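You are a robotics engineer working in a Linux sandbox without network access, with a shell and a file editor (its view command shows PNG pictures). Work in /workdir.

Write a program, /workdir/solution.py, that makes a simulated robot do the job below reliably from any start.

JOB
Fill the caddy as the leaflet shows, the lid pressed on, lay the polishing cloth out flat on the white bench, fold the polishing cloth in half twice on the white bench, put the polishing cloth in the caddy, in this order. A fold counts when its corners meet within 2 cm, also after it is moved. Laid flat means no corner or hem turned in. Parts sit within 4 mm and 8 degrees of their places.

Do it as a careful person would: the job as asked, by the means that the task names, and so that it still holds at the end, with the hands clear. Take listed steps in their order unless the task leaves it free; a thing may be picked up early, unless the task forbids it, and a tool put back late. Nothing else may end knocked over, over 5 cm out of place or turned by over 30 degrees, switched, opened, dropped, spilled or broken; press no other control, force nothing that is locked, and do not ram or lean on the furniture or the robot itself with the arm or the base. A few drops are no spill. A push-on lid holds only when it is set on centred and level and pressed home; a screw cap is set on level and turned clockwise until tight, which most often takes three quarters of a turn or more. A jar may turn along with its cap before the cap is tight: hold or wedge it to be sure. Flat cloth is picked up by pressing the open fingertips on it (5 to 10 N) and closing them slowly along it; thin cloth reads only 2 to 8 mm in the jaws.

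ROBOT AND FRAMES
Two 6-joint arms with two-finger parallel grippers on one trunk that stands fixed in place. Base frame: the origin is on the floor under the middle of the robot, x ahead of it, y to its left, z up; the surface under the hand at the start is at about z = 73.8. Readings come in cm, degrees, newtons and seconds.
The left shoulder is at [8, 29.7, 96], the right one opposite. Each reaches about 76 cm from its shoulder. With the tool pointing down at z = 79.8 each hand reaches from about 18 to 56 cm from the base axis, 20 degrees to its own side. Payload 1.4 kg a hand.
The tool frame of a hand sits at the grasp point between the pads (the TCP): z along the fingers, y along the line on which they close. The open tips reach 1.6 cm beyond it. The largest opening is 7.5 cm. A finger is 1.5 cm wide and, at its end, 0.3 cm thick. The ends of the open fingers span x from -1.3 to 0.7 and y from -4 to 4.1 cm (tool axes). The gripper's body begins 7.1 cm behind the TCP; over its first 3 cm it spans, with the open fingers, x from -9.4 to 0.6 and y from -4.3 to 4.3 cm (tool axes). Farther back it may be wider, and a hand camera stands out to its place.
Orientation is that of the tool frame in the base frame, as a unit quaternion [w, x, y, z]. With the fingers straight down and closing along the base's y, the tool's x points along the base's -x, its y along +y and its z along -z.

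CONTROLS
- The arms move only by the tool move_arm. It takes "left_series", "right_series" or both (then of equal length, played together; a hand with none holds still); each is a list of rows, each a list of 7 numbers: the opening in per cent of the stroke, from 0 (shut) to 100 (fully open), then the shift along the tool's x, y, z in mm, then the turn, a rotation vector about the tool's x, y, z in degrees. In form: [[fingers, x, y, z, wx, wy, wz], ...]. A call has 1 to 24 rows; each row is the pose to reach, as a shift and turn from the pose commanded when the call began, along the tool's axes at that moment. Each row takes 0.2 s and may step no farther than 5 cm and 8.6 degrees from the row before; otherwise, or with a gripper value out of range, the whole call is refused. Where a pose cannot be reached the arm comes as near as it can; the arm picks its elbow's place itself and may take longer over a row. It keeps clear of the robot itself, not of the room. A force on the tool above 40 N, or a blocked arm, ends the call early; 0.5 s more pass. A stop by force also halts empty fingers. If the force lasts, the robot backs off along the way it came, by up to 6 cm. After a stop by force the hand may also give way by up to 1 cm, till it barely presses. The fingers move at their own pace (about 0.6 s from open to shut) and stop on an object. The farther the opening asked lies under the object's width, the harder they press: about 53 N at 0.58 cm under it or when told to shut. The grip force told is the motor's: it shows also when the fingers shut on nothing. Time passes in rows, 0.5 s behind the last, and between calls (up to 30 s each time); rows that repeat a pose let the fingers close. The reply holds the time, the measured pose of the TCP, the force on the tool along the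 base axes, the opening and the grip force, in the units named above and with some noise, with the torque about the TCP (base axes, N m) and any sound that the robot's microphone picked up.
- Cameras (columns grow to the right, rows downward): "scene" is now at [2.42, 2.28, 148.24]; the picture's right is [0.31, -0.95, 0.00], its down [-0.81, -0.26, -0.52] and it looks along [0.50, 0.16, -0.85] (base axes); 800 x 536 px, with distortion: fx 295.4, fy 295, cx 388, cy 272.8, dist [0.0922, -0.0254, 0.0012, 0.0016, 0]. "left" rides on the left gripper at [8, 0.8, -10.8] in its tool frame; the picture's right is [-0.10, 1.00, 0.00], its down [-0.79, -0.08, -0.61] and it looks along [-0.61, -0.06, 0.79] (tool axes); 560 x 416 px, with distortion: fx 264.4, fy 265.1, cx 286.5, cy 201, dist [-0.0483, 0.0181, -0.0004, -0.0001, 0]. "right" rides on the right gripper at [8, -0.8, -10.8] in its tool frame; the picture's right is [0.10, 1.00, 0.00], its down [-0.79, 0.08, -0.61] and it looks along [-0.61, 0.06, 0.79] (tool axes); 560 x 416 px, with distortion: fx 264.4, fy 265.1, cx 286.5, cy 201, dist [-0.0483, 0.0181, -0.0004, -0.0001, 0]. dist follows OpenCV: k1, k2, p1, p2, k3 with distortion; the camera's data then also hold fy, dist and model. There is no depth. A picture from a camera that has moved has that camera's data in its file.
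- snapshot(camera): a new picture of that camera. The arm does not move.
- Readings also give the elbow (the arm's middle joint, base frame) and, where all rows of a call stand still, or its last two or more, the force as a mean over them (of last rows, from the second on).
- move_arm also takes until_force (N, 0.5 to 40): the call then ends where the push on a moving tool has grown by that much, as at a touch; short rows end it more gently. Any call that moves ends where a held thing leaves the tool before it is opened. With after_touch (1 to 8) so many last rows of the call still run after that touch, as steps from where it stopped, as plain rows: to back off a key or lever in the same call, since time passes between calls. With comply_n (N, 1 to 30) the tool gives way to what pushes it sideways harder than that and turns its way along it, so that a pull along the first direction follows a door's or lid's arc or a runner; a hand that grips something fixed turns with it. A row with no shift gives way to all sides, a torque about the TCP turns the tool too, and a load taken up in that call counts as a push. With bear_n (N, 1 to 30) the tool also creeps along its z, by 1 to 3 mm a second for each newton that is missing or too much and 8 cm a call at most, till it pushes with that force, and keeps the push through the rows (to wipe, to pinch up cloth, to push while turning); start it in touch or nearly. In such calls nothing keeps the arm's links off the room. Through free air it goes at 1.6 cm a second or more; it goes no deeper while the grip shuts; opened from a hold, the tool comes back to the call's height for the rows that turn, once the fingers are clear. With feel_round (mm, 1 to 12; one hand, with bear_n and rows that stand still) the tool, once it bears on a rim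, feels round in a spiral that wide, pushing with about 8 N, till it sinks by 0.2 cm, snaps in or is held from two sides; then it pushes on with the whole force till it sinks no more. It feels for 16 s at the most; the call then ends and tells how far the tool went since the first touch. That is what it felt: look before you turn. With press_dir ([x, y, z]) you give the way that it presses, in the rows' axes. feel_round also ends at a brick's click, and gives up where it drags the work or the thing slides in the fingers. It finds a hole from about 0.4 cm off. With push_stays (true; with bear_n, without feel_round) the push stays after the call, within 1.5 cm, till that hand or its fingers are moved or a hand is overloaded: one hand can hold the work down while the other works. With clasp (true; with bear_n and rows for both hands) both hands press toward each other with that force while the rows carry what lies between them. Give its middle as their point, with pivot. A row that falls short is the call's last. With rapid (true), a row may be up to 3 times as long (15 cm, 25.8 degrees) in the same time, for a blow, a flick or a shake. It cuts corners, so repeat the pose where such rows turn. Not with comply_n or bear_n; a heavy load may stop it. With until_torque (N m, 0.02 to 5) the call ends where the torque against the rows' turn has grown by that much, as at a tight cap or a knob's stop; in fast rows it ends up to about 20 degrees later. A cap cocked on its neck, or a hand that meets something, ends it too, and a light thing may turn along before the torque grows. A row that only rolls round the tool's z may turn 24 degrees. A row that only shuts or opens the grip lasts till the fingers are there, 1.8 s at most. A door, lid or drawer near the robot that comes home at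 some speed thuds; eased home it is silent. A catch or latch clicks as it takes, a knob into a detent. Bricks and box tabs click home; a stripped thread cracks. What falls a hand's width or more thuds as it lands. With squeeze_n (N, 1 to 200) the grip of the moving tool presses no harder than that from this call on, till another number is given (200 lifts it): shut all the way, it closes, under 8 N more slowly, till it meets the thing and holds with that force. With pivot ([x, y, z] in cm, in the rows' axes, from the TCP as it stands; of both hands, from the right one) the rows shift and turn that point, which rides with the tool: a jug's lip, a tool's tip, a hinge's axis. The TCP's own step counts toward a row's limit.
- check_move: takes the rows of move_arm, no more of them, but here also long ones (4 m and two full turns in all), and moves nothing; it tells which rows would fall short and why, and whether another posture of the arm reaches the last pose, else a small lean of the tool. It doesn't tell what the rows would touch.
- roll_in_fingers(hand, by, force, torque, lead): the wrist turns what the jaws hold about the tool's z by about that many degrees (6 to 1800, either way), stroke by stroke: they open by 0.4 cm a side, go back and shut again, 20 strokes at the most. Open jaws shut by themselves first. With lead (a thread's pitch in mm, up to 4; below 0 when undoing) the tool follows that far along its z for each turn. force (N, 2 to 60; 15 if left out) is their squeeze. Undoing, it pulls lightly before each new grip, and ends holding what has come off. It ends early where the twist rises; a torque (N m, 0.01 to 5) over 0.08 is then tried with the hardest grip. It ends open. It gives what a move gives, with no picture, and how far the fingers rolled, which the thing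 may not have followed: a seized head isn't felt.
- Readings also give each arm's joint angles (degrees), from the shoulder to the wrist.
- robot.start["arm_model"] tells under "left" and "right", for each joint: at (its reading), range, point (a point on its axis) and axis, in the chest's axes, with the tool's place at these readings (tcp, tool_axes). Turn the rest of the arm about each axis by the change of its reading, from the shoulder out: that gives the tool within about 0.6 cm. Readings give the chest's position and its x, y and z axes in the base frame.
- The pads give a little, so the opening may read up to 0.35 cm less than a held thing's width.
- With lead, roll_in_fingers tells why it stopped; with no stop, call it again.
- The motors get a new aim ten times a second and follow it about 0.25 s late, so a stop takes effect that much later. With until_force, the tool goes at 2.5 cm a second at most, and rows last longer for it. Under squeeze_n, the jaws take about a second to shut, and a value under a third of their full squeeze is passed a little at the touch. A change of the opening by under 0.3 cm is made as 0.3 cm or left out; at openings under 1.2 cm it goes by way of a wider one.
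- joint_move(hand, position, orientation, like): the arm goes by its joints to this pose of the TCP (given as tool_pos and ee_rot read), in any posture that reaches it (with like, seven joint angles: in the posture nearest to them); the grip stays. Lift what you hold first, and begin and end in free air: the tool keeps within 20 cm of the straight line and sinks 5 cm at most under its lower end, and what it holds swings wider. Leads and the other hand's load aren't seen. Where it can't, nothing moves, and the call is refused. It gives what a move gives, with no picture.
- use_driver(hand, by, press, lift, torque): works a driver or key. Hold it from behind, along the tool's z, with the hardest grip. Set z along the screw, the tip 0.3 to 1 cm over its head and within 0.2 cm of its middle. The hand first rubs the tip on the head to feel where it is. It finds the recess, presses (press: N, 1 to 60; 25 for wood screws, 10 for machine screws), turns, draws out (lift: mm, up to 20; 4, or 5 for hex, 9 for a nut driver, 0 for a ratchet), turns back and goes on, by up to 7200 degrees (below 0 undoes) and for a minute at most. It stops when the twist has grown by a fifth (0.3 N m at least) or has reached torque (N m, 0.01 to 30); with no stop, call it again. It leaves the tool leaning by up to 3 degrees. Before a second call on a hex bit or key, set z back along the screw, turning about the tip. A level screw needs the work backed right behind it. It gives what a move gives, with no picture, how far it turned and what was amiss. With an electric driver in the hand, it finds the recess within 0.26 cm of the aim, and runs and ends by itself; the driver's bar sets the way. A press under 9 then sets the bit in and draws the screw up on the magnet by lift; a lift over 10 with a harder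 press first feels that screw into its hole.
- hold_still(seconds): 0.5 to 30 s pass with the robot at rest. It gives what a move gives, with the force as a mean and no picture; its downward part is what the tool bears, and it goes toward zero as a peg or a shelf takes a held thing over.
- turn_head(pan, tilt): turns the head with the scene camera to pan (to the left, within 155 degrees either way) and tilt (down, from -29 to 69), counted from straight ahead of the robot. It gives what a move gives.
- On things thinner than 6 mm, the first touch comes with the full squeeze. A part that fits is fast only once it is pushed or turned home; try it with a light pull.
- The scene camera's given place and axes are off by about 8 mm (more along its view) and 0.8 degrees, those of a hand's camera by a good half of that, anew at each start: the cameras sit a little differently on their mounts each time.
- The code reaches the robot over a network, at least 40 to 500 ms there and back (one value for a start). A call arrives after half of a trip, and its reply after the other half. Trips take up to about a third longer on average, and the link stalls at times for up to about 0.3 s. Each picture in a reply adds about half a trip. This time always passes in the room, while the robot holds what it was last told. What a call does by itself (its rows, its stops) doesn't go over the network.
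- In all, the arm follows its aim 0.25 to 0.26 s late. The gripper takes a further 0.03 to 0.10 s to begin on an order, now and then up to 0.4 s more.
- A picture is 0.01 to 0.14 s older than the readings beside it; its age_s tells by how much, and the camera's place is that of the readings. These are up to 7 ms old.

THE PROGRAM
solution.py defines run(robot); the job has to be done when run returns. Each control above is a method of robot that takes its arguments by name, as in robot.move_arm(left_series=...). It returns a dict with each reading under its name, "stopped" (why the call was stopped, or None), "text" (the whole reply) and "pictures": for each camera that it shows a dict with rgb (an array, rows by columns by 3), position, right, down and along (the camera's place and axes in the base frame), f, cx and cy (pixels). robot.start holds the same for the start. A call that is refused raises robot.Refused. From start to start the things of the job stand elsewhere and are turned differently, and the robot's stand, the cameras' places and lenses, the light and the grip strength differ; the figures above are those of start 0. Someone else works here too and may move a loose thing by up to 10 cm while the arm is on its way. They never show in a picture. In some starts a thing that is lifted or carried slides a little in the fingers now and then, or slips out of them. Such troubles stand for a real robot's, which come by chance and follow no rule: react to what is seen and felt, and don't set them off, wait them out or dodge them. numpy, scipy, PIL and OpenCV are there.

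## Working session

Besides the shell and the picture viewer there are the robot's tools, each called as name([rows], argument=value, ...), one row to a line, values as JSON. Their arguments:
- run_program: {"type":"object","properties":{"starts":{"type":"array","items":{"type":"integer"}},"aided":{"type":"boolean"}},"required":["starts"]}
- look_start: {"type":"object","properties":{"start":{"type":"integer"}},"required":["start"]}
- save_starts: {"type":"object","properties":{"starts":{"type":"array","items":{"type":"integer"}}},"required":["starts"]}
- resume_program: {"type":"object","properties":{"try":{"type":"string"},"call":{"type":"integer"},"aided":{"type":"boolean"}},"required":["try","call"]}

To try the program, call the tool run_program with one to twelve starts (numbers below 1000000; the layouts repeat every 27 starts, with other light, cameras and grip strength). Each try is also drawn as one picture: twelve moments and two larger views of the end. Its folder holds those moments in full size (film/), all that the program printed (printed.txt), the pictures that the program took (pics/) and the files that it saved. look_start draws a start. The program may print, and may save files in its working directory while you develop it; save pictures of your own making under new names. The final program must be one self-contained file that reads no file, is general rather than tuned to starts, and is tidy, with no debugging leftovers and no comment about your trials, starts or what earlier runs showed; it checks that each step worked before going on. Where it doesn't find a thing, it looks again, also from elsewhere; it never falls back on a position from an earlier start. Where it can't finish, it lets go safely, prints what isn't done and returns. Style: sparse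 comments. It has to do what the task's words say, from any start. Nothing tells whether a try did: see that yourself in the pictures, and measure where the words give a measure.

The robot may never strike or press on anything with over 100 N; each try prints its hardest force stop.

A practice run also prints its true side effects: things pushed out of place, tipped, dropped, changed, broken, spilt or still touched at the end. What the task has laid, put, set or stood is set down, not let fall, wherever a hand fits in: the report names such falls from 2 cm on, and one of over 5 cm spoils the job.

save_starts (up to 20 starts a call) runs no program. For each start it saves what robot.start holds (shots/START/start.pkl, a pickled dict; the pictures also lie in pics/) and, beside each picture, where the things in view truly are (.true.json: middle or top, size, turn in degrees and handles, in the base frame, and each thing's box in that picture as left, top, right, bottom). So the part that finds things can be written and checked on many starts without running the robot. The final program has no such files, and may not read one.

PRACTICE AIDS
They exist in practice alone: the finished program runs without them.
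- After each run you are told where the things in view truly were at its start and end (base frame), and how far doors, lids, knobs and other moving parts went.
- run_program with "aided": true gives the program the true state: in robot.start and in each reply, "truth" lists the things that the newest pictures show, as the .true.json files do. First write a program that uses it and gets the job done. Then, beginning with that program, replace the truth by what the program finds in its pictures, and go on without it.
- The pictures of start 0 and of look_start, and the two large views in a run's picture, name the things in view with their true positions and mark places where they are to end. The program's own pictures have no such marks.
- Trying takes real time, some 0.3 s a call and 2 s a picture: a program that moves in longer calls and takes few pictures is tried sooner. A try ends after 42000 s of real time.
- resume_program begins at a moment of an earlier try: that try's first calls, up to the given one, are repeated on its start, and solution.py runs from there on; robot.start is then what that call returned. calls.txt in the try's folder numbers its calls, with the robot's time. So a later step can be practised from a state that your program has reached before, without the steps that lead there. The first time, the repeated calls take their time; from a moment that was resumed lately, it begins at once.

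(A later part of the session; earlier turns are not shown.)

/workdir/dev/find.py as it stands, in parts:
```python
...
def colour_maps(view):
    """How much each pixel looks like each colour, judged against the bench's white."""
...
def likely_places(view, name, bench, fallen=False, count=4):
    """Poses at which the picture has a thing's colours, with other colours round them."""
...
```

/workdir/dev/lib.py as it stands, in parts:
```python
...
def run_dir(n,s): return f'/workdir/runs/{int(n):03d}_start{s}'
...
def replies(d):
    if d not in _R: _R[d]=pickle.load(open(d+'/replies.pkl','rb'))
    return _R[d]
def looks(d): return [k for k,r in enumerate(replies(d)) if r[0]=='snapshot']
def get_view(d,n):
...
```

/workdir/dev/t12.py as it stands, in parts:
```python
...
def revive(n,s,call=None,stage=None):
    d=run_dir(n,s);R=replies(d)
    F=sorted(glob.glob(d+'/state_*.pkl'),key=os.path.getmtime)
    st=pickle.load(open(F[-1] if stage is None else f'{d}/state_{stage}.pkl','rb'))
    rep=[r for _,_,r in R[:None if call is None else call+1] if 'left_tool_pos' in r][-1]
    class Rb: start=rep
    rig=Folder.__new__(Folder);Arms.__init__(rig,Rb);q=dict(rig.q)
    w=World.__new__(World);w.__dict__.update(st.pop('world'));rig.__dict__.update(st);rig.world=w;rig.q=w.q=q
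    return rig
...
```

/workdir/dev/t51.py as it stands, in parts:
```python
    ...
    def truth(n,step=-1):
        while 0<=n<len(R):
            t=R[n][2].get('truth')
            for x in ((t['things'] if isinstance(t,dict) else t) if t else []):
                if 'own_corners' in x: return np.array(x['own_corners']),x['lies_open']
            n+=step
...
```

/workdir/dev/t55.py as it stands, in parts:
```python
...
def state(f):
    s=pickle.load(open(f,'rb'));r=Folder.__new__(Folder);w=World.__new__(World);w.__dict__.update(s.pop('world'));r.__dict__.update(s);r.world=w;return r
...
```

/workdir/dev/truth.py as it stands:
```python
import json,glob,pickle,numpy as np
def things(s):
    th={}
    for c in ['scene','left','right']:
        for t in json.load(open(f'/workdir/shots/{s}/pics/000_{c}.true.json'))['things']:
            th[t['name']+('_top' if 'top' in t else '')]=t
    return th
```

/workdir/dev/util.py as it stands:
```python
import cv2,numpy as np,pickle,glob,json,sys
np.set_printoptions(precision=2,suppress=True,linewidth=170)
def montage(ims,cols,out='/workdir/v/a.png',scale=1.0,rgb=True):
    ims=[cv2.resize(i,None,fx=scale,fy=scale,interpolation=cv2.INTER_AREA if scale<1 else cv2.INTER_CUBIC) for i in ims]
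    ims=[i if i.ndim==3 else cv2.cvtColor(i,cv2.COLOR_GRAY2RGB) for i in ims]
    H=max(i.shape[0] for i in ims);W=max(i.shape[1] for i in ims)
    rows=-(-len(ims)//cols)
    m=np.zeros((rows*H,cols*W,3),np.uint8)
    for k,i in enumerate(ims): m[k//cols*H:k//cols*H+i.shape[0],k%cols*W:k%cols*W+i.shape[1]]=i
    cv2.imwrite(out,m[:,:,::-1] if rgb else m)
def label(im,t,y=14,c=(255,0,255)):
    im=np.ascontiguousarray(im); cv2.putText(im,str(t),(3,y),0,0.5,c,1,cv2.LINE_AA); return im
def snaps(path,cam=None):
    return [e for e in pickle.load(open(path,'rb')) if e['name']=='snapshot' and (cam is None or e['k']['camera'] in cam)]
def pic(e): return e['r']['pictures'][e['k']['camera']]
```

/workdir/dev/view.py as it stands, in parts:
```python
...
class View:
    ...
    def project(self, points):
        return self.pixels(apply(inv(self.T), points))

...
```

```bash
cd /workdir/dev && grep -i "slip\|plan" /workdir/runs/127_start184*/log.txt | cut -c1-150 | tail -14; echo; ./lg 127 181 245 292 "follow\|look" 150 | head -50; n=$(grep "SLIP" /workdir/runs/127_start184*/log.txt | tail -2 | head -1 | awk '{print $1}'); echo; ./lg 127 184 $((n-12)) $n zzz 170 | tail -24
```

```text
123 181s PLAN cork -4.84 right -46 180 -180 [ 34.64 -19.57  73.31]
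127 192s SLIP the cork has moved
130 198s PLAN cork -4.84 right -46 180 -180 [ 34.67 -19.6   73.28]
134 210s SLIP the cork has moved
138 216s PLAN cork -4.84 right -46 180 -180 [ 34.7  -19.61  73.27]
142 231s SLIP the cork has moved
144 238s PLAN cork -4.84 right -46 180 -180 [ 34.72 -19.61  73.27]
148 248s SLIP the cork has moved
150 255s PLAN cork -4.84 right -46 180 -180 [ 34.74 -19.62  73.27]
154 266s SLIP the cork has moved
158 271s PLAN cork -4.84 right -46 180 -180 [ 34.76 -19.61  73.25]
162 286s SLIP the cork has moved
164 292s PLAN cork -4.84 right -46 180 -180 [ 34.77 -19.61  73.24]
168 303s SLIP the cork has moved

245 324s obs right brush 0.84 err [-0.92 -0.39 0.98]
245 324s obs right caddy 0.99 err [-0.82 -0.46 0.87]
245 324s align brush in [-0.02 0. 1.76 0.11 0.07 0.04]
249 330s obs right caddy 1.00 err [-0.84 -0.45 0.87]
249 330s obs right brush 0.76 err [-1.01 -0.46 0.84]
249 330s align brush seated [-0.01 -0.04 -0.03 0.54 -1.02 50. ]
249 330s STAGE brush
249 330s PLAN flask -0.37 right 0 90 -90 False
249 330s route right 38 0.44 [2.6 2.6]
251 336s obs right flask 0.69 err [-0.7 0.28 0.81]
253 338s obs right flask 0.66 err [-0.7 0.38 0.8 ]
256 343s at grasp [0.17 0.16 0.38] [1.0, 0.8, -0.4]
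259 346s obs right flask 0.74 err [-0.62 0.17 1.08]
259 346s route right 71 -0.44 [1.63 1.67]
263 363s obs right flask 0.49 err [-0.67 -1.14 1.1 ]
263 363s obs right flask 0.52 err [-0.64 -1.13 1.17]
263 363s obs right caddy 0.78 err [-0.85 -0.56 0.79]
265 365s obs right flask 0.35 err [-0.83 -0.96 0.77]
265 365s obs right flask 0.23 err [-0.83 -0.96 0.77]
265 365s SLIP the flask has slipped
265 365s route right 56 -0.56 [1.62 2.6 ]
269 379s obs right flask 0.87 err [-0.7 0.66 0.71]
274 388s route right 40 0.80 [2.6 2.6]
276 392s track None caddy 0.83 [ 43.86 -38.67 73.89] False
276 392s obs None caddy 0.95 err [-0.9 -0.28 0.81]
276 392s track None flask 0.74 [ 36.51 -17.99 73.91] False
276 392s obs None flask 0.87 err [-0.77 0.1 0.76]
276 392s track None cork 0.90 [36.97 -6.26 73.91] False
276 392s obs None cork 0.94 err [-0.75 0.15 0.79]
276 392s track None stand 0.84 [ 47.68 -19.71 73.91] False
276 392s obs None stand 0.96 err [-0.72 -0.01 0.81]
276 392s PLAN flask -0.26 right 0 20 -20 False
276 392s route right 42 0.80 [2.6 2.6]
278 399s obs right cork 0.86 err [-0.77 0.22 0.77]
278 399s obs right flask 0.74 err [-0.81 0.25 0.77]
280 400s obs right cork 0.75 err [-0.75 0.22 0.77]
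280 400s obs right flask 0.74 err [-0.8 0.3 0.77]
281 404s at grasp [-0.05 -0.04 -0.03] [-3.1, -1.9, 1.8]
284 406s obs right flask 0.77 err [-0.79 0.34 0.96]
284 406s route right 54 -0.45 [2.6 1.68]
288 420s obs right flask 0.55 err [-0.71 -1.01 1.19]
288 420s obs right caddy 0.66 err [-0.88 -0.37 0.8 ]
290 422s obs right flask 0.36 err [-0.87 -0.77 0.69]
290 422s obs right flask 0.40 err [-0.87 -0.77 0.69]
290 422s SLIP the flask has slipped
290 422s route right 56 -0.45 [1.23 2.6 ]

153 266s follow r n3 [-0.1 0.21 0.23 -0.53 0.23 -0.09] 
154 266s obs right cork 0.47 err [-14.36 -18.19 -0.71]
154 266s track right cork 0.74 [66.07 -3.87 73.24] False
154 266s obs right cork 0.76 err [ 1.92 -0.3 -0.07]
154 266s SLIP the cork has moved
154 266s route right 54 0.13 [2.6 2.6]
155 271s follow r n22 [ 1.73 -0.49 0.38 -0.38 -1.36 1.07] 
156 271s track None caddy 0.78 [ 37.63 -39.29 73.25] False
156 271s obs None caddy 0.94 err [-0.17 -0.59 -0.05]
156 271s track None cork 0.57 [ 49.06 -22.33 73.25] False
156 271s track None stand 0.41 [ 70.51 -29.32 73.25] False
157 271s track None cork 0.65 [ 48.99 -22.31 73.25] False
158 271s track None cork 0.74 [ 51.4 -22.81 75. ] LYING
158 271s obs None cork 0.81 err [-14.14 -18.33 -0.7 ]
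158 271s PLAN cork -4.84 right -46 180 -180 [ 34.76 -19.61 73.25]
158 271s route right 51 0.80 [2.6 2.6]
159 284s follow r n21 [-0.26 0.27 -0.18 0.48 0.18 -0.09] 
160 284s obs right cork 0.53 err [-14.3 -18.24 -0.72]
161 286s follow r n3 [-0.31 0.29 -0.26 0.17 0.36 -0.11] 
162 286s obs right cork 0.47 err [-14.3 -18.24 -0.72]
162 286s track right cork 0.81 [64.63 -6.2 75.68] LYING
162 286s obs right cork 0.76 err [ 1.7 -0.24 -0.01]
162 286s SLIP the cork has moved
162 286s route right 54 0.10 [2.6 2.6]
```

```bash
cd /workdir/dev && ./lg 127 184 0 127 "follow\|look\|route" 150 | grep -i "cork\|stand\|STAGE\|SLIP" | head -50; cat sh.py; ls /workdir/runs/127_start184*/pics | tr '\n' ' ' | cut -c1-1500
```

```text
8 8s track None cork 0.76 [64.51 1.72 74.17] False
8 8s obs None cork 0.90 err [ 0.22 -0.38 0.84]
8 8s track None stand 0.41 [ 70.47 -28.96 74.17] False
10 15s obs left cork 0.79 err [ 0.5 -0.31 0.51]
12 18s obs left cork 0.94 err [ 0.74 -0.24 0.71]
15 25s obs right cork 0.86 err [ 0.59 -0.41 0.5 ]
35 48s STAGE tin
73 93s STAGE lid
94 117s STAGE brush
113 148s STAGE flask
113 148s PLAN cork -4.26 left 42 180 0 [ 34.62 -19.53 73.37]
116 159s obs left cork 0.14 err [1.45 5.52 0.04]
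116 159s track left cork 0.76 [63.73 -6.64 73.37] False
116 159s obs left cork 0.85 err [-0.21 -1.6 0.01]
116 159s SLIP the cork wasn't where it had been seen
118 165s track None cork 0.60 [ 48.91 -22.33 73.34] False
118 165s track None stand 0.40 [ 70.38 -29.42 73.34] False
119 165s track None cork 0.74 [ 51.3 -22.84 75.09] LYING
119 165s obs None cork 0.80 err [-14.24 -18.35 -0.62]
119 165s PLAN cork -4.84 right -46 180 -180 [ 34.64 -19.57 73.33]
121 175s obs right cork 0.45 err [-14.24 -18.35 -0.62]
121 175s track right cork 0.81 [63.48 -4.65 73.33] False
121 175s obs right cork 0.82 err [ 0.65 -0.4 -0.02]
121 175s SLIP the cork wasn't where it had been seen
123 181s track None cork 0.74 [ 51.31 -22.85 75.06] LYING
123 181s obs None cork 0.81 err [-14.23 -18.36 -0.64]
123 181s track None stand 0.40 [ 70.38 -29.44 73.31] False
123 181s PLAN cork -4.84 right -46 180 -180 [ 34.64 -19.57 73.31]
125 190s obs right cork 0.52 err [-14.65 -18.18 -0.71]
127 192s obs right cork 0.48 err [-14.65 -18.18 -0.71]
127 192s track right cork 0.74 [66.11 -3.44 73.24] False
127 192s obs right cork 0.76 err [ 1.58 -0.07 -0.04]
127 192s SLIP the cork has moved
from lib import *
# sh.py cols scale run:start:call,call ...
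ims=[]
for a in sys.argv[3:]:
    n,s,c=a.split(':');d=run_dir(n,s)
    for k in c.split(','):
        if '-' in k and k[0].isdigit():
            lo,hi=map(int,k.split('-'));ks=[x for x in looks(d) if lo<=x<=hi]
        elif k.isdigit(): ks=[int(k)]
        else:
            ims+=[label(cv2.imread(f)[:,:,::-1],os.path.basename(f)[:-4]) for f in sorted(glob.glob(f'{d}/{k}*.jpg'))];continue
        for x in ks:
            im=get_view(d,x).rgb
            if im.shape[1]==800: im=im[20:436,120:680]
            ims.append(label(im,f'{s}:{x}'))
montage(ims,int(sys.argv[1]),scale=float(sys.argv[2]))
000_left.json 000_left.png 000_right.json 000_right.png 000_scene.json 000_scene.png 001_left.json 001_left.png 002_right.json 002_right.png 007_scene.json 007_scene.png 009_scene.json 009_scene.png 012_left.json 012_left.png 014_left.json 014_left.png 018_right.json 018_right.png 021_right.json 021_right.png 023_right.json 023_right.png 025_right.json 025_right.png 030_right.json 030_right.png 032_right.json 032_right.png 035_right.json 035_right.png 037_right.json 037_right.png 042_right.json 042_right.png 045_right.json 045_right.png 047_right.json 047_right.png 052_right.json 052_right.png 056_right.json 056_right.png 058_right.json 058_right.png 060_right.json 060_right.png 063_right.json 063_right.png 071_right.json 071_right.png 073_right.json 073_right.png 076_right.json 076_right.png 088_right.json 088_right.png 090_right.json 090_right.png 093_right.json 093_right.png 097_right.json 097_right.png 100_right.json 100_right.png 102_right.json 102_right.png 104_right.json 104_right.png 106_right.json 106_right.png 112_right.json 112_right.png 115_right.json 115_right.png 117_right.json 117_right.png 122_right.json 122_right.png 126_right.json 126_right.png 128_right.json 128_right.png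 130_right.json 130_right.png 135_right.json 135_right.png 139_left.json 139_left.png 141_scene.json 141_scene.png 142_scene.json 142_scene.png 144_right.json 144_right.png 147_scene.json 147_scene.png 149_right.json 149_right.png 152_right.json 152_right.png 154_scene.json 154_scene.png 15
```

```bash
cd /workdir/dev && python sh.py 3 1.0 127:184:8,118,121,125,127 127:181:290
```

```text
(no output)
```

View /workdir/v/a.png

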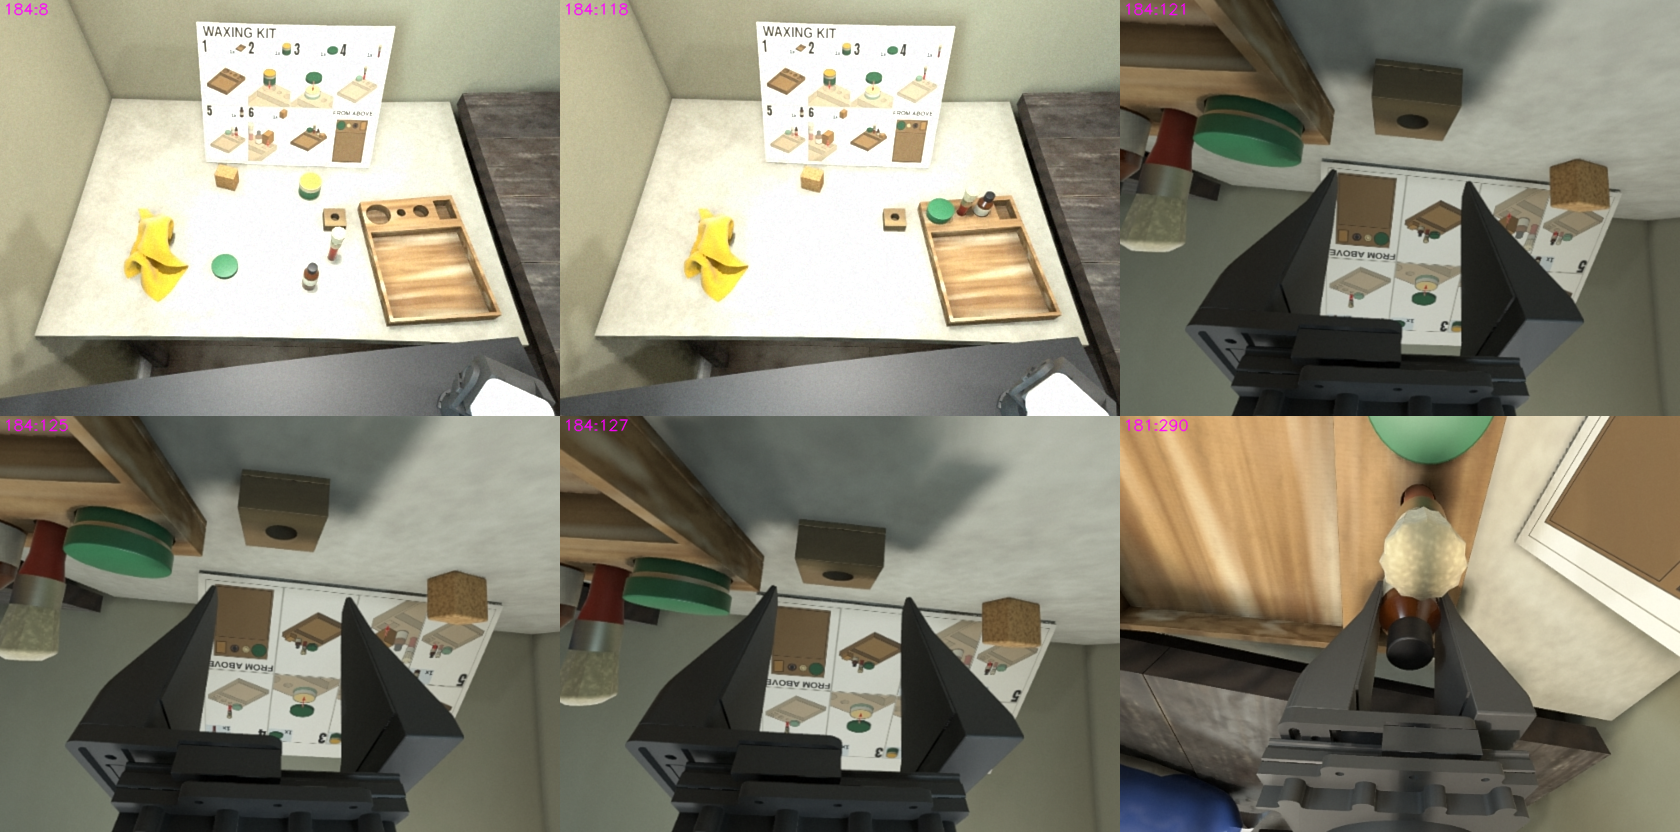

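```bash
cd /workdir/dev && cat find.py; sed -n 1,64p view.py
```

```text
# ---------------------------------------------------------------- finding things

def ramp(v, a, b):
    return np.clip((v - a) / (b - a), 0, 1)


def plane_grid(T, half, cell):
    a, b = (np.arange(-h, h + 1e-6, cell) for h in half)
    return apply(T, np.stack([*np.meshgrid(a, b, indexing="ij"), np.zeros((len(a), len(b)))], -1))


def find_bench(view, level):
    """The place (x, y, yaw) of a bright rectangle of the bench's size."""
    bright = np.log(view.smooth.min(2) + 10)
    ahead = heading(view.T[:3, 2])
    deep, wide = np.round(BENCH_HALF).astype(int)
    px = view.project(plane_grid(pose(rot_z(ahead), toward(ahead) * 52 + UP * level), (16, 40), 1.0))
    white = np.percentile(sample(bright, px)[view.shows(px)], 75)
    best = (-np.inf, None)
    for yaw in ahead + np.arange(-36, 37, 1.5):
        grid = plane_grid(pose(rot_z(yaw), toward(ahead) * 62 + UP * level), (80, 95), 1.0)
        px = view.project(grid)
        seen = ndimage.binary_erosion(view.shows(px), iterations=2) * (90 / norm(grid - view.T[:3, 3])) ** 2
        flat = np.minimum(sample(bright, px) - white, 0)
        pale = (2 * ramp(flat, -1.0, -0.2) - 1) * seen
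        score = 2 * ndimage.uniform_filter(pale, (2 * deep, 2 * wide), mode="constant")
        for axis, (half, other) in enumerate(((deep, wide), (wide, deep))):
            rise = np.clip(np.roll(flat, -2, axis) - np.roll(flat, 2, axis), -0.9, 0.9) * seen
            rise = ndimage.uniform_filter1d(rise, 2 * other, 1 - axis, mode="constant")
            rise = ndimage.uniform_filter1d(rise, 3, axis)
            score = score + np.roll(rise, half, axis) - np.roll(rise, -half, axis)
        score, grid = score[deep:-deep, wide:-wide], grid[deep:-deep, wide:-wide]
        at = np.unravel_index(np.argmax(score), score.shape)
        if score[at] > best[0]:
            best = (score[at], [*grid[at][:2], yaw])
    return best[1]


def bench_white(view, bench, bare):
    """The bare bench's colour in a picture, and how much of it shows."""
    px = view.project(plane_grid(bench @ pose(p=[-12, 0, 0]), (21, 45), 1.5)).reshape(-1, 2)
    colours = sample(view.smooth, px)[view.shows(px) & (sample(np.float32(bare), px) > 0.9)]
    colours = colours[colours.min(1) > 0.62 * colours.max(1)]
    if len(colours) < 40:
        return np.zeros(3), 0.0
    least = colours.min(1)
    low, high = np.percentile(least, [55, 90])
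    return colours[(least >= low) & (least <= high)].mean(0), (len(colours) / 1000) ** 2


def colour_maps(view):
    """How much each pixel looks like each colour, judged against the bench's white."""
    if not hasattr(view, "colours"):
        r, g, b = cv2.split(np.log((view.smooth + 6) / (view.white + 6).astype(np.float32)))
        red, gold, light = r - g, g - b, np.maximum(r, g)
        warm = red + gold
        view.colours = {
            "green": ramp(red, -0.06, -0.17),
            "yellow": ramp(gold - red, 0.15, 0.3) * ramp(red, -0.08, 0) * ramp(light, -0.9, -0.5),
            "cloth": ramp(gold - 1.2 * red, 0.15, 0.45) * ramp(red, -0.06, 0.02),
            "red": ramp(red - 0.8 * gold, 0.06, 0.2),
            "brown": ramp(red, 0.03, 0.13) * ramp(light, -0.35, -0.6),
            "black": ramp(light, -0.15, -0.55) * ramp(np.abs(warm), 0.35, 0.2),
            "wood": ramp(red, 0.03, 0.1) * ramp(warm, 0.12, 0.27) * ramp(gold - 1.5 * red, 0.3, 0.15),
            "olive": ramp(warm, 0.08, 0.2) * ramp(red, -0.02, 0.04) * ramp(light, -0.1, -0.3),
            "pale": ramp(light, -0.95, -0.45) * ramp(np.abs(red), 0.16, 0.08),
            "bristle": ramp(light, -0.5, -0.2) * ramp(np.abs(warm - 0.16), 0.25, 0.08),
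        }
    return view.colours


def resting(name, fallen):
    """The poses in which a thing may rest over the origin."""
    shape = SHAPES[name]
    if not fallen:
        return [pose(rot_z(a)) for a in ([0] if isinstance(shape, Lathe) else range(0, 180, 6 if name == "caddy" else 20))]
    if isinstance(shape, Box):
        sides = [(rot_y(90), shape.half[0]), (rot_x(90), shape.half[1])]
    else:
        (foot, _), (belly, z) = shape.profile[0], shape.profile[np.argmax(shape.profile[:, 0])]
        rise = (belly - foot) / z if z > 1 else 0.0
        sides = [(rot_y(90 - np.degrees(rise)), foot + rise * shape.height / 2)]
    return [pose(rot_z(a) @ R, UP * z) @ pose(p=-UP * shape.height / 2)
            for R, z in sides for a in range(0, 360 // len(sides), 15)]


def likely_places(view, name, bench, fallen=False, count=4):
    """Poses at which the picture has a thing's colours, with other colours round them."""
    shape, maps = SHAPES[name], colour_maps(view)
    cell = 1.5 if name == "caddy" else 0.8 if fallen or isinstance(shape, Box) else 0.5
    grid = plane_grid(bench @ pose(p=[-7, 0, 0]), BENCH_HALF - [7, 0], cell)
    main = max(shape.skin(), key=lambda band: band[0] not in ("pale", "bristle"))[0]
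    px = view.project(grid + UP * min(shape.height / 4, 1.0))
    apart = cv2.distanceTransform(np.uint8(cv2.blur(maps[main] * view.clear, (3, 3)) < 0.5), cv2.DIST_L2, 3)
    near = sample(apart, px) < max(shape.radius, shape.height / 2) * view.focal[0] / norm(grid - view.T[:3, 3])
    spots = grid[near & (np.abs(px - view.centre) < 1.1 * view.centre).all(-1)]
    found = []
    for rest in resting(name, fallen) if len(spots) else []:
        shares, sights = [], []
        for colour, P, N in shape.skin():
            P = spots[:, None] + apply(rest, P)
            px = view.project(P)
            facing = ramp((unit(view.T[:3, 3] - P) * (N @ rest[:3, :3].T)).sum(-1), 0.1, 0.5)
            weight = facing * view.shows(px)
            shares.append(((sample(maps[colour], px) * weight).sum(1) + 0.3) / (weight.sum(1) + 0.5))
            sights.append([weight.sum(1), facing.sum(1)])
        seen, whole = np.sum(sights, 0)
        px = view.project(spots[:, None] + apply(rest, shape.corners))
        ways = ring([0, 0, 0], 1, 12)[0][:, :2]
        outer = np.take_along_axis(px, np.argmax(px @ ways.T, 1)[..., None], 1)
        margin = (0.7 + 0.08 * shape.radius) * view.focal[0] / norm(spots - view.T[:3, 3])
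        outer = outer + ways * margin[:, None, None]
        outer = np.concatenate([outer, (outer + np.roll(outer, 1, 1)) / 2], 1)
        spill = (sample(maps[main], outer) * view.shows(outer)).mean(1)
        score = np.prod(shares, 0) ** (1 / len(shares)) * (1 - spill) * ramp(seen / (whole + 1e-6), 0.2, 0.7)
        found += [(score[k], shifted(rest, spots[k]), spots[k]) for k in np.argsort(-score)[:400] if score[k] > 0.3]
    best = []
    for entry in sorted(found, key=lambda e: -e[0]):
        if len(best) < count and all(norm(entry[2] - other[2]) > max(shape.radius, 2.0) for other in best):
            best.append(entry)
    return [entry[:2] for entry in best]


def find_thing(view, name, bench, taken=(), fallen=False):
    """The best pose of a thing on the bench by colours and edges, away from taken spots, and its score."""
    shape, back = SHAPES[name], inv(view.T)
    spread = np.array([1.2, 1.2, 4.0] if name == "caddy" else [0.5, 0.5, 14.0])
    best = (0.0, None)
    for colour, T in likely_places(view, name, bench, fallen, 2 if name == "caddy" else 4):
        middle = apply(T, UP * shape.height / 2)
        if any(SHAPES[other].distance(apply(inv(at), middle)) < 0 for other, at in taken):
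            continue
        for turn in {"caddy": (0, 180), "cork": (0, 45, 90, 135), "stand": (0, 30, 60)}.get(name, (0,)):
            def place(y):
                dx, dy, spin = y[:3] * spread
                moved = middle + [dx, dy, 0] + unit(middle - view.T[:3, 3]) * 0.7 * y[3]
                return pose(rot_z(turn + spin), moved) @ shifted(T, -middle)

            fit = locate(view, shape, lambda y: back @ place(y), 4)
            if fit is not None and fit.support[0] * colour ** 0.5 > best[0]:
                best = (fit.support[0] * colour ** 0.5, place(fit.x * [1, 1, 1, 0]))
    return best


def find_leaflet(view, bench):
    P, D = SHAPES["leaflet"].edges(None)
    spots = plane_grid(bench @ pose(p=[12, 0, 0]), (11, 28), 0.8).reshape(-1, 3)
    maps, best = edge_maps(view), (0.0, None)
    for turn in range(-24, 25, 3):
        R = bench[:3, :3] @ rot_z(turn)
        px = view.project(spots[:, None] + P @ R.T)
        along = view.project(spots[:, None] + (P + 0.1 * D) @ R.T) - px
        kind = np.round(np.arctan2(along[..., 0], -along[..., 1]) / (np.pi / 8)).astype(int) % 8
        c = np.clip(np.round(px).astype(int), 0, [view.width - 1, view.height - 1])
        score = maps[kind, c[..., 1], c[..., 0]].mean(1)
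        if score.max() > best[0]:
            best = (score.max(), pose(R, spots[np.argmax(score)]))
    return best


def cloth_mask(view, bare=True):
    """The larger yellow patches."""
    mask = np.uint8((cv2.blur(colour_maps(view)["cloth"], (3, 3)) > 0.5) & bare)
    _, labels, stats, _ = cv2.connectedComponentsWithStats(mask)
    areas = np.r_[0, stats[1:, cv2.CC_STAT_AREA]]
    return (areas > max(40, 0.03 * areas.max()))[labels]


def heap_points(view, bench, bare):
    """Points in the crumpled cloth, to keep clear of."""
    grid = plane_grid(bench @ pose(p=UP * 2), BENCH_HALF, 1.5).reshape(-1, 3)
    mask = ndimage.binary_erosion(cloth_mask(view, bare), iterations=3)
    return grid[sample(np.float32(mask), view.project(grid)) > 0.5]


# ---------------------------------------------------------------- pictures

class View:
    """A picture with its camera; T takes camera axes to the frame in use."""

    def __init__(self, picture):
        self.rgb = np.asarray(picture["rgb"])
        self.height, self.width = self.rgb.shape[:2]
        self.focal = np.array([picture["f"], picture.get("fy", picture["f"])])
        self.centre = np.array([picture["cx"], picture["cy"]])
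        self.dist = np.asarray(picture.get("dist", np.zeros(5)), float)
        u, _, vt = np.linalg.svd(np.column_stack([picture[k] for k in ("right", "down", "along")]))
        self.told = pose(u @ vt, picture["position"])
        self.T = self.told.copy()
        self.clear = np.ones((self.height, self.width), bool)
        self.smooth = cv2.GaussianBlur(self.rgb.astype(np.float32), (0, 0), 0.6)

    def pixels(self, local):
        xy = local[..., :2] / np.maximum(local[..., 2:], 0.05)
        x, y = xy[..., 0], xy[..., 1]
        k1, k2, p1, p2, k3 = self.dist
        r2 = np.minimum(x * x + y * y, 2.6)
        bent = xy * (1 + r2 * (k1 + r2 * (k2 + r2 * k3)))[..., None]
        x, y = np.clip(x, -2, 2), np.clip(y, -2, 2)
        bent += np.stack([2 * p1 * x * y + p2 * (r2 + 2 * x * x), p1 * (r2 + 2 * y * y) + 2 * p2 * x * y], -1)
        return bent * self.focal + self.centre

    def project(self, points):
        return self.pixels(apply(inv(self.T), points))

    def rays(self, px):
        K = np.array([[self.focal[0], 0, self.centre[0]], [0, self.focal[1], self.centre[1]], [0, 0, 1]])
        px = np.asarray(px, float)
        xy = cv2.undistortPoints(px.reshape(-1, 1, 2), K, self.dist).reshape(px.shape)
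        return np.concatenate([xy, np.ones_like(xy[..., :1])], -1) @ self.T[:3, :3].T

    def at_height(self, px, z):
        d = self.rays(px)
        return self.T[:3, 3] + d * ((z - self.T[2, 3]) / np.minimum(d[..., 2:], -1e-3))

    def shows(self, px):
        c = np.round(px).astype(int)
        inside = (c[..., 0] > 2) & (c[..., 0] < self.width - 3) & (c[..., 1] > 2) & (c[..., 1] < self.height - 3)
        return inside & self.clear[np.clip(c[..., 1], 0, self.height - 1), np.clip(c[..., 0], 0, self.width - 1)]

    def hull(self, local, margin=0):
        """Mask of the convex body whose points are given in camera axes."""
        mask = np.zeros((self.height, self.width), np.uint8)
        local = local[local[:, 2] > 0.5]
        if len(local) > 2:
            rim = cv2.convexHull(np.round(np.clip(self.pixels(local), -9000, 9000)).astype(np.int32))
            cv2.fillConvexPoly(mask, rim, 1)
            if margin:
                cv2.polylines(mask, [rim], True, int(margin > 0), 2 * abs(int(margin)))
        return mask > 0


def sample(image, px):
    px = np.asarray(px, np.float32)
    flat = px.reshape(len(px), -1, 2)
    out = cv2.remap(image, flat, None, cv2.INTER_LINEAR, borderMode=cv2.BORDER_REPLICATE)
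    return out.reshape(px.shape[:-1] + image.shape[2:])
```

```bash
cd /workdir/dev && for d in /workdir/runs/{116,127}_start*; do grep -m1 "track None stand" $d/log.txt | awk '{printf "%s ", $6}'; done; echo; grep -n "stand" shapes.py; sed -n 1,60p lib.py; cat t55.py | head -20
```

```text
0.92 0.83 0.76 0.84 0.89 0.78 0.84 0.85 0.85 0.82 0.85 0.86 0.86 0.86 0.85 0.83 0.82 0.86 0.84 0.83 0.79 0.41 0.87 0.48 
31:    """A round body standing on its origin, from (radius, height) pairs."""
121:    """The part of a shape that stands out of a pocket."""
import sys,time,os; sys.path.insert(0,'/workdir/dev')
from util import *
from truth import things
MODS=[m for m in ('kin','view','shapes','body','world','find','rig','parts','outline','hands','cloth','job') if os.path.exists(f'/workdir/dev/{m}.py')]
def dbg(*a,**k): pass
for m in MODS: exec(compile(open(f'/workdir/dev/{m}.py').read(),f'/workdir/dev/{m}.py','exec'))
NAMES={'tin':'beeswax tin','lid':'tin lid','brush':'round wax brush','flask':'small oil flask','cork':'cork block','stand':'brush stand','caddy':'caddy'}
def joints(st,h):
    a=st[h+'_joint angles'];s=SIDE[h]
    return np.array([-s*a[0],a[1],a[3],a[4],s*(a[5]-90),-s*a[6]])
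def mask_robot(v,st):
    B=inv(v.T);m=v.hull(apply(B,SHELF.corners+SHELF_AT),3)
    for h in HANDS:
        q=joints(st,h)
        for a,b,r in limbs(h,q): m|=v.hull(apply(B,np.vstack([a+BALL*(r+.7),b+BALL*(r+.7)])),3)
        for P in gripper_parts(7.5): m|=v.hull(apply(B@fk(h,q),P),5)
    v.clear=~m
def draw(v,shape,T,im,c=(255,0,255)):
    _,px,_=edge_pixels(v,shape,T)
    for p in np.round(px).astype(int): im[p[1],p[0]]=c
def run_dir(n,s): return f'/workdir/runs/{int(n):03d}_start{s}'
_R={}
def replies(d):
    if d not in _R: _R[d]=pickle.load(open(d+'/replies.pkl','rb'))
    return _R[d]
def looks(d): return [k for k,r in enumerate(replies(d)) if r[0]=='snapshot']
def get_view(d,n):
    name,k,r=replies(d)[n];cam=k['camera'];p=dict(r['pictures'][cam])
    F=[f for f in sorted(glob.glob(d+'/pics/*.png'),key=lambda f:int(os.path.basename(f).split('_')[0])) if not os.path.basename(f).startswith('000')]
    L=looks(d);p['rgb']=cv2.imread(F[L.index(n)-len(L)])[:,:,::-1].copy()
    v=View(p);v.hand=None if cam=='scene' else cam;i=v.info=r.get('view');v.n=n
    if i:
        v.T=i['T'];v.white=i['white'];v.clear=np.unpackbits(i['clear'])[:v.height*v.width].reshape(v.height,v.width)>0
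    t=r.get('truth');v.truth={x['name']+('_top' if 'top' in x else ''):x for x in ((t['things'] if isinstance(t,dict) else t) if t else [])}
    return v
# head view of each corner of flat states, with lack and the true displacement
from lib import *
def state(f):
    s=pickle.load(open(f,'rb'));r=Folder.__new__(Folder);w=World.__new__(World);w.__dict__.update(s.pop('world'));r.__dict__.update(s);r.world=w;return r
def head(d,n):
    r=state(f'{d}/state_s{n}.pkl');v=get_view(d,max(k for k in looks(d) if k<=n));zone=r.bench@pose(p=[-12,0,0.1])
    bare=~v.hull(apply(inv(v.T)@r.world.place('caddy'),SHAPES['caddy'].corners),2)
    return r,v,Outline(v,zone,(27,49),bare),np.array(v.truth['polishing cloth']['own_corners'])
if __name__=='__main__':
  rows=[]
  for d in sorted(glob.glob('/workdir/runs/%s_*'%sys.argv[1])):
    L=[l.split() for l in open(d+'/log.txt') if len(l.split())>3]
    for i,w in enumerate(L):
        if w[2]=='CLOTH' and w[3]=='0' and float(w[7])<1.3:
            ks=[]
            for x in L[i+1:]:
                if x[2]=='CLOTH': break
                if x[2]=='lack': ks.append((int(x[-1]),x[3]))
            if not ks: continue
            r,v,o,P=head(d,int(w[0]));C=[c for c,_ in o.hems()];idx=[np.argmin(norm(P-c.point)) for c in C]
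```

```bash
cd /workdir/dev && grep -n '"stand"' *.py | grep -v "^t[0-9]\|^c[0-9]\|^x[0-9]\|state.py" | cut -c1-220; grep -n "class Block" -A22 shapes.py | head -40; grep -m1 "track None stand" /workdir/runs/127_start187*/log.txt; cat > t63.py <<'EOF'
from t55 import *
for s in (184,187):
    d=run_dir(127,s);n=[k for k in looks(d) if replies(d)[k][1]['camera']=='scene'][1];v=get_view(d,n)
    r=state(sorted(glob.glob(d+'/state_*.pkl'))[0]);t=v.truth['brush stand'];print(s,n,t['centre'],t['size'],t['yaw'],v.white)
    px=v.project(np.array([t['centre']]))[0].astype(int);print(v.rgb[px[1]-9:px[1]+10:3,px[0]+6].tolist())
    print([(round(c,2),T[:3,3].round(1)) for c,T in likely_places(v,'stand',r.bench,False,12)])
EOF
python t63.py
```

```text
cloth.py:54:        for name in ("caddy", "stand"):
cloth.py:78:        for name in ("caddy", "stand"):
cloth_b.py:40:            for name in ("caddy", "stand"):
cloth_b.py:53:        for name in ("caddy", "stand"):
cloth_c.py:39:            for name in ("caddy", "stand"):
cloth_c.py:52:        for name in ("caddy", "stand"):
cloth_mid.py:41:            for name in ("caddy", "stand"):
cloth_mid.py:54:        for name in ("caddy", "stand"):
cloth_old.py:37:            for name in ("caddy", "stand"):
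cloth_old.py:49:        for name in ("caddy", "stand"):
cloth_pinch.py:49:            for name in ("caddy", "stand"):
cloth_pinch.py:62:        for name in ("caddy", "stand"):
find.py:135:        for turn in {"caddy": (0, 180), "cork": (0, 45, 90, 135), "stand": (0, 30, 60)}.get(name, (0,)):
parts.py:10:SURE = {"caddy": 0.7, "tin": 0.55, "lid": 0.62, "brush": 0.52, "flask": 0.52, "cork": 0.68, "stand": 0.68}
parts.py:85:                 if other == "caddy" != name or {name, other} == {"stand", "cork"}]
parts.py:100:            period = {"cork": 180, "stand": 90}.get(name, 360)
parts.py:120:            self.scan(view, missing() if attempt else ("caddy",) + PARTS + ("stand",))
world.py:22:    "stand": Box([5.0, 5.0, 2.4], "olive", top=[ring([0, 0, 2.4], 1.05, 16)]),
8 7s   track None stand 0.48 [79.57 14.92 75.16] FalseTraceback (most recent call last):
  File "/workdir/dev/t63.py", line 4, in <module>
    r=state(sorted(glob.glob(d+'/state_*.pkl'))[0]);t=v.truth['brush stand'];print(s,n,t['centre'],t['size'],t['yaw'],v.white)
                                                      ~~~~~~~^^^^^^^^^^^^^^^
KeyError: 'brush stand'
```

```bash
cd /workdir/dev && cat > t63.py <<'EOF'
from t55 import *
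ims=[]
for s in (184,187):
    d=run_dir(127,s);n=[k for k in looks(d) if replies(d)[k][1]['camera']=='scene'][1];v=get_view(d,n)
    r=state(sorted(glob.glob(d+'/state_*.pkl'))[0]);print(s,n,v.white,list(v.truth))
    print([(round(c,2),T[:2,3].round(1).tolist()) for c,T in likely_places(v,'stand',r.bench,False,12)])
    m=colour_maps(v);ims+=[v.rgb[130:330,300:600],np.uint8(255*np.dstack([m['olive']]*3))[130:330,300:600],np.uint8(255*np.dstack([m['wood']]*3))[130:330,300:600]]
montage(ims,3,scale=2)
EOF
python t63.py; grep -h "track None stand" /workdir/runs/127_start187*/log.txt | head -8
```

```text
184 8 [253.9  253.93 253.24] ['caddy', 'beeswax tin', 'round wax brush', 'small oil flask', 'cork block', 'tin lid', 'polishing cloth', 'white bench_top', 'caddy_top']
[(np.float64(0.74), [71.1, -30.6]), (np.float64(0.7), [51.9, -34.3]), (np.float64(0.68), [49.7, -50.1]), (np.float64(0.66), [39.3, -49.5]), (np.float64(0.66), [74.9, -31.9]), (np.float64(0.65), [25.0, -47.4]), (np.float64(0.64), [66.8, 1.6]), (np.float64(0.58), [28.9, -48.8]), (np.float64(0.58), [76.5, -20.8]), (np.float64(0.56), [50.5, -22.0]), (np.float64(0.54), [51.0, -46.3]), (np.float64(0.53), [50.8, -30.9])]
187 8 [208.99 204.88 186.81] ['caddy', 'beeswax tin', 'round wax brush', 'small oil flask', 'cork block', 'tin lid', 'polishing cloth', 'white bench_top', 'caddy_top']
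[(np.float64(0.78), [80.8, 15.9]), (np.float64(0.71), [67.0, 0.6]), (np.float64(0.69), [48.3, -22.4]), (np.float64(0.66), [79.1, 4.9]), (np.float64(0.66), [60.5, 18.8]), (np.float64(0.64), [58.7, 8.6]), (np.float64(0.63), [60.5, -18.1]), (np.float64(0.62), [72.0, -14.7]), (np.float64(0.61), [83.2, 5.0]), (np.float64(0.59), [59.8, -0.2]), (np.float64(0.57), [44.5, -5.2]), (np.float64(0.57), [48.2, -3.6])]
8 7s   track None stand 0.48 [79.57 14.92 75.16] False
279 338s   track None stand 0.91 [57.26  6.94 73.71] False
```

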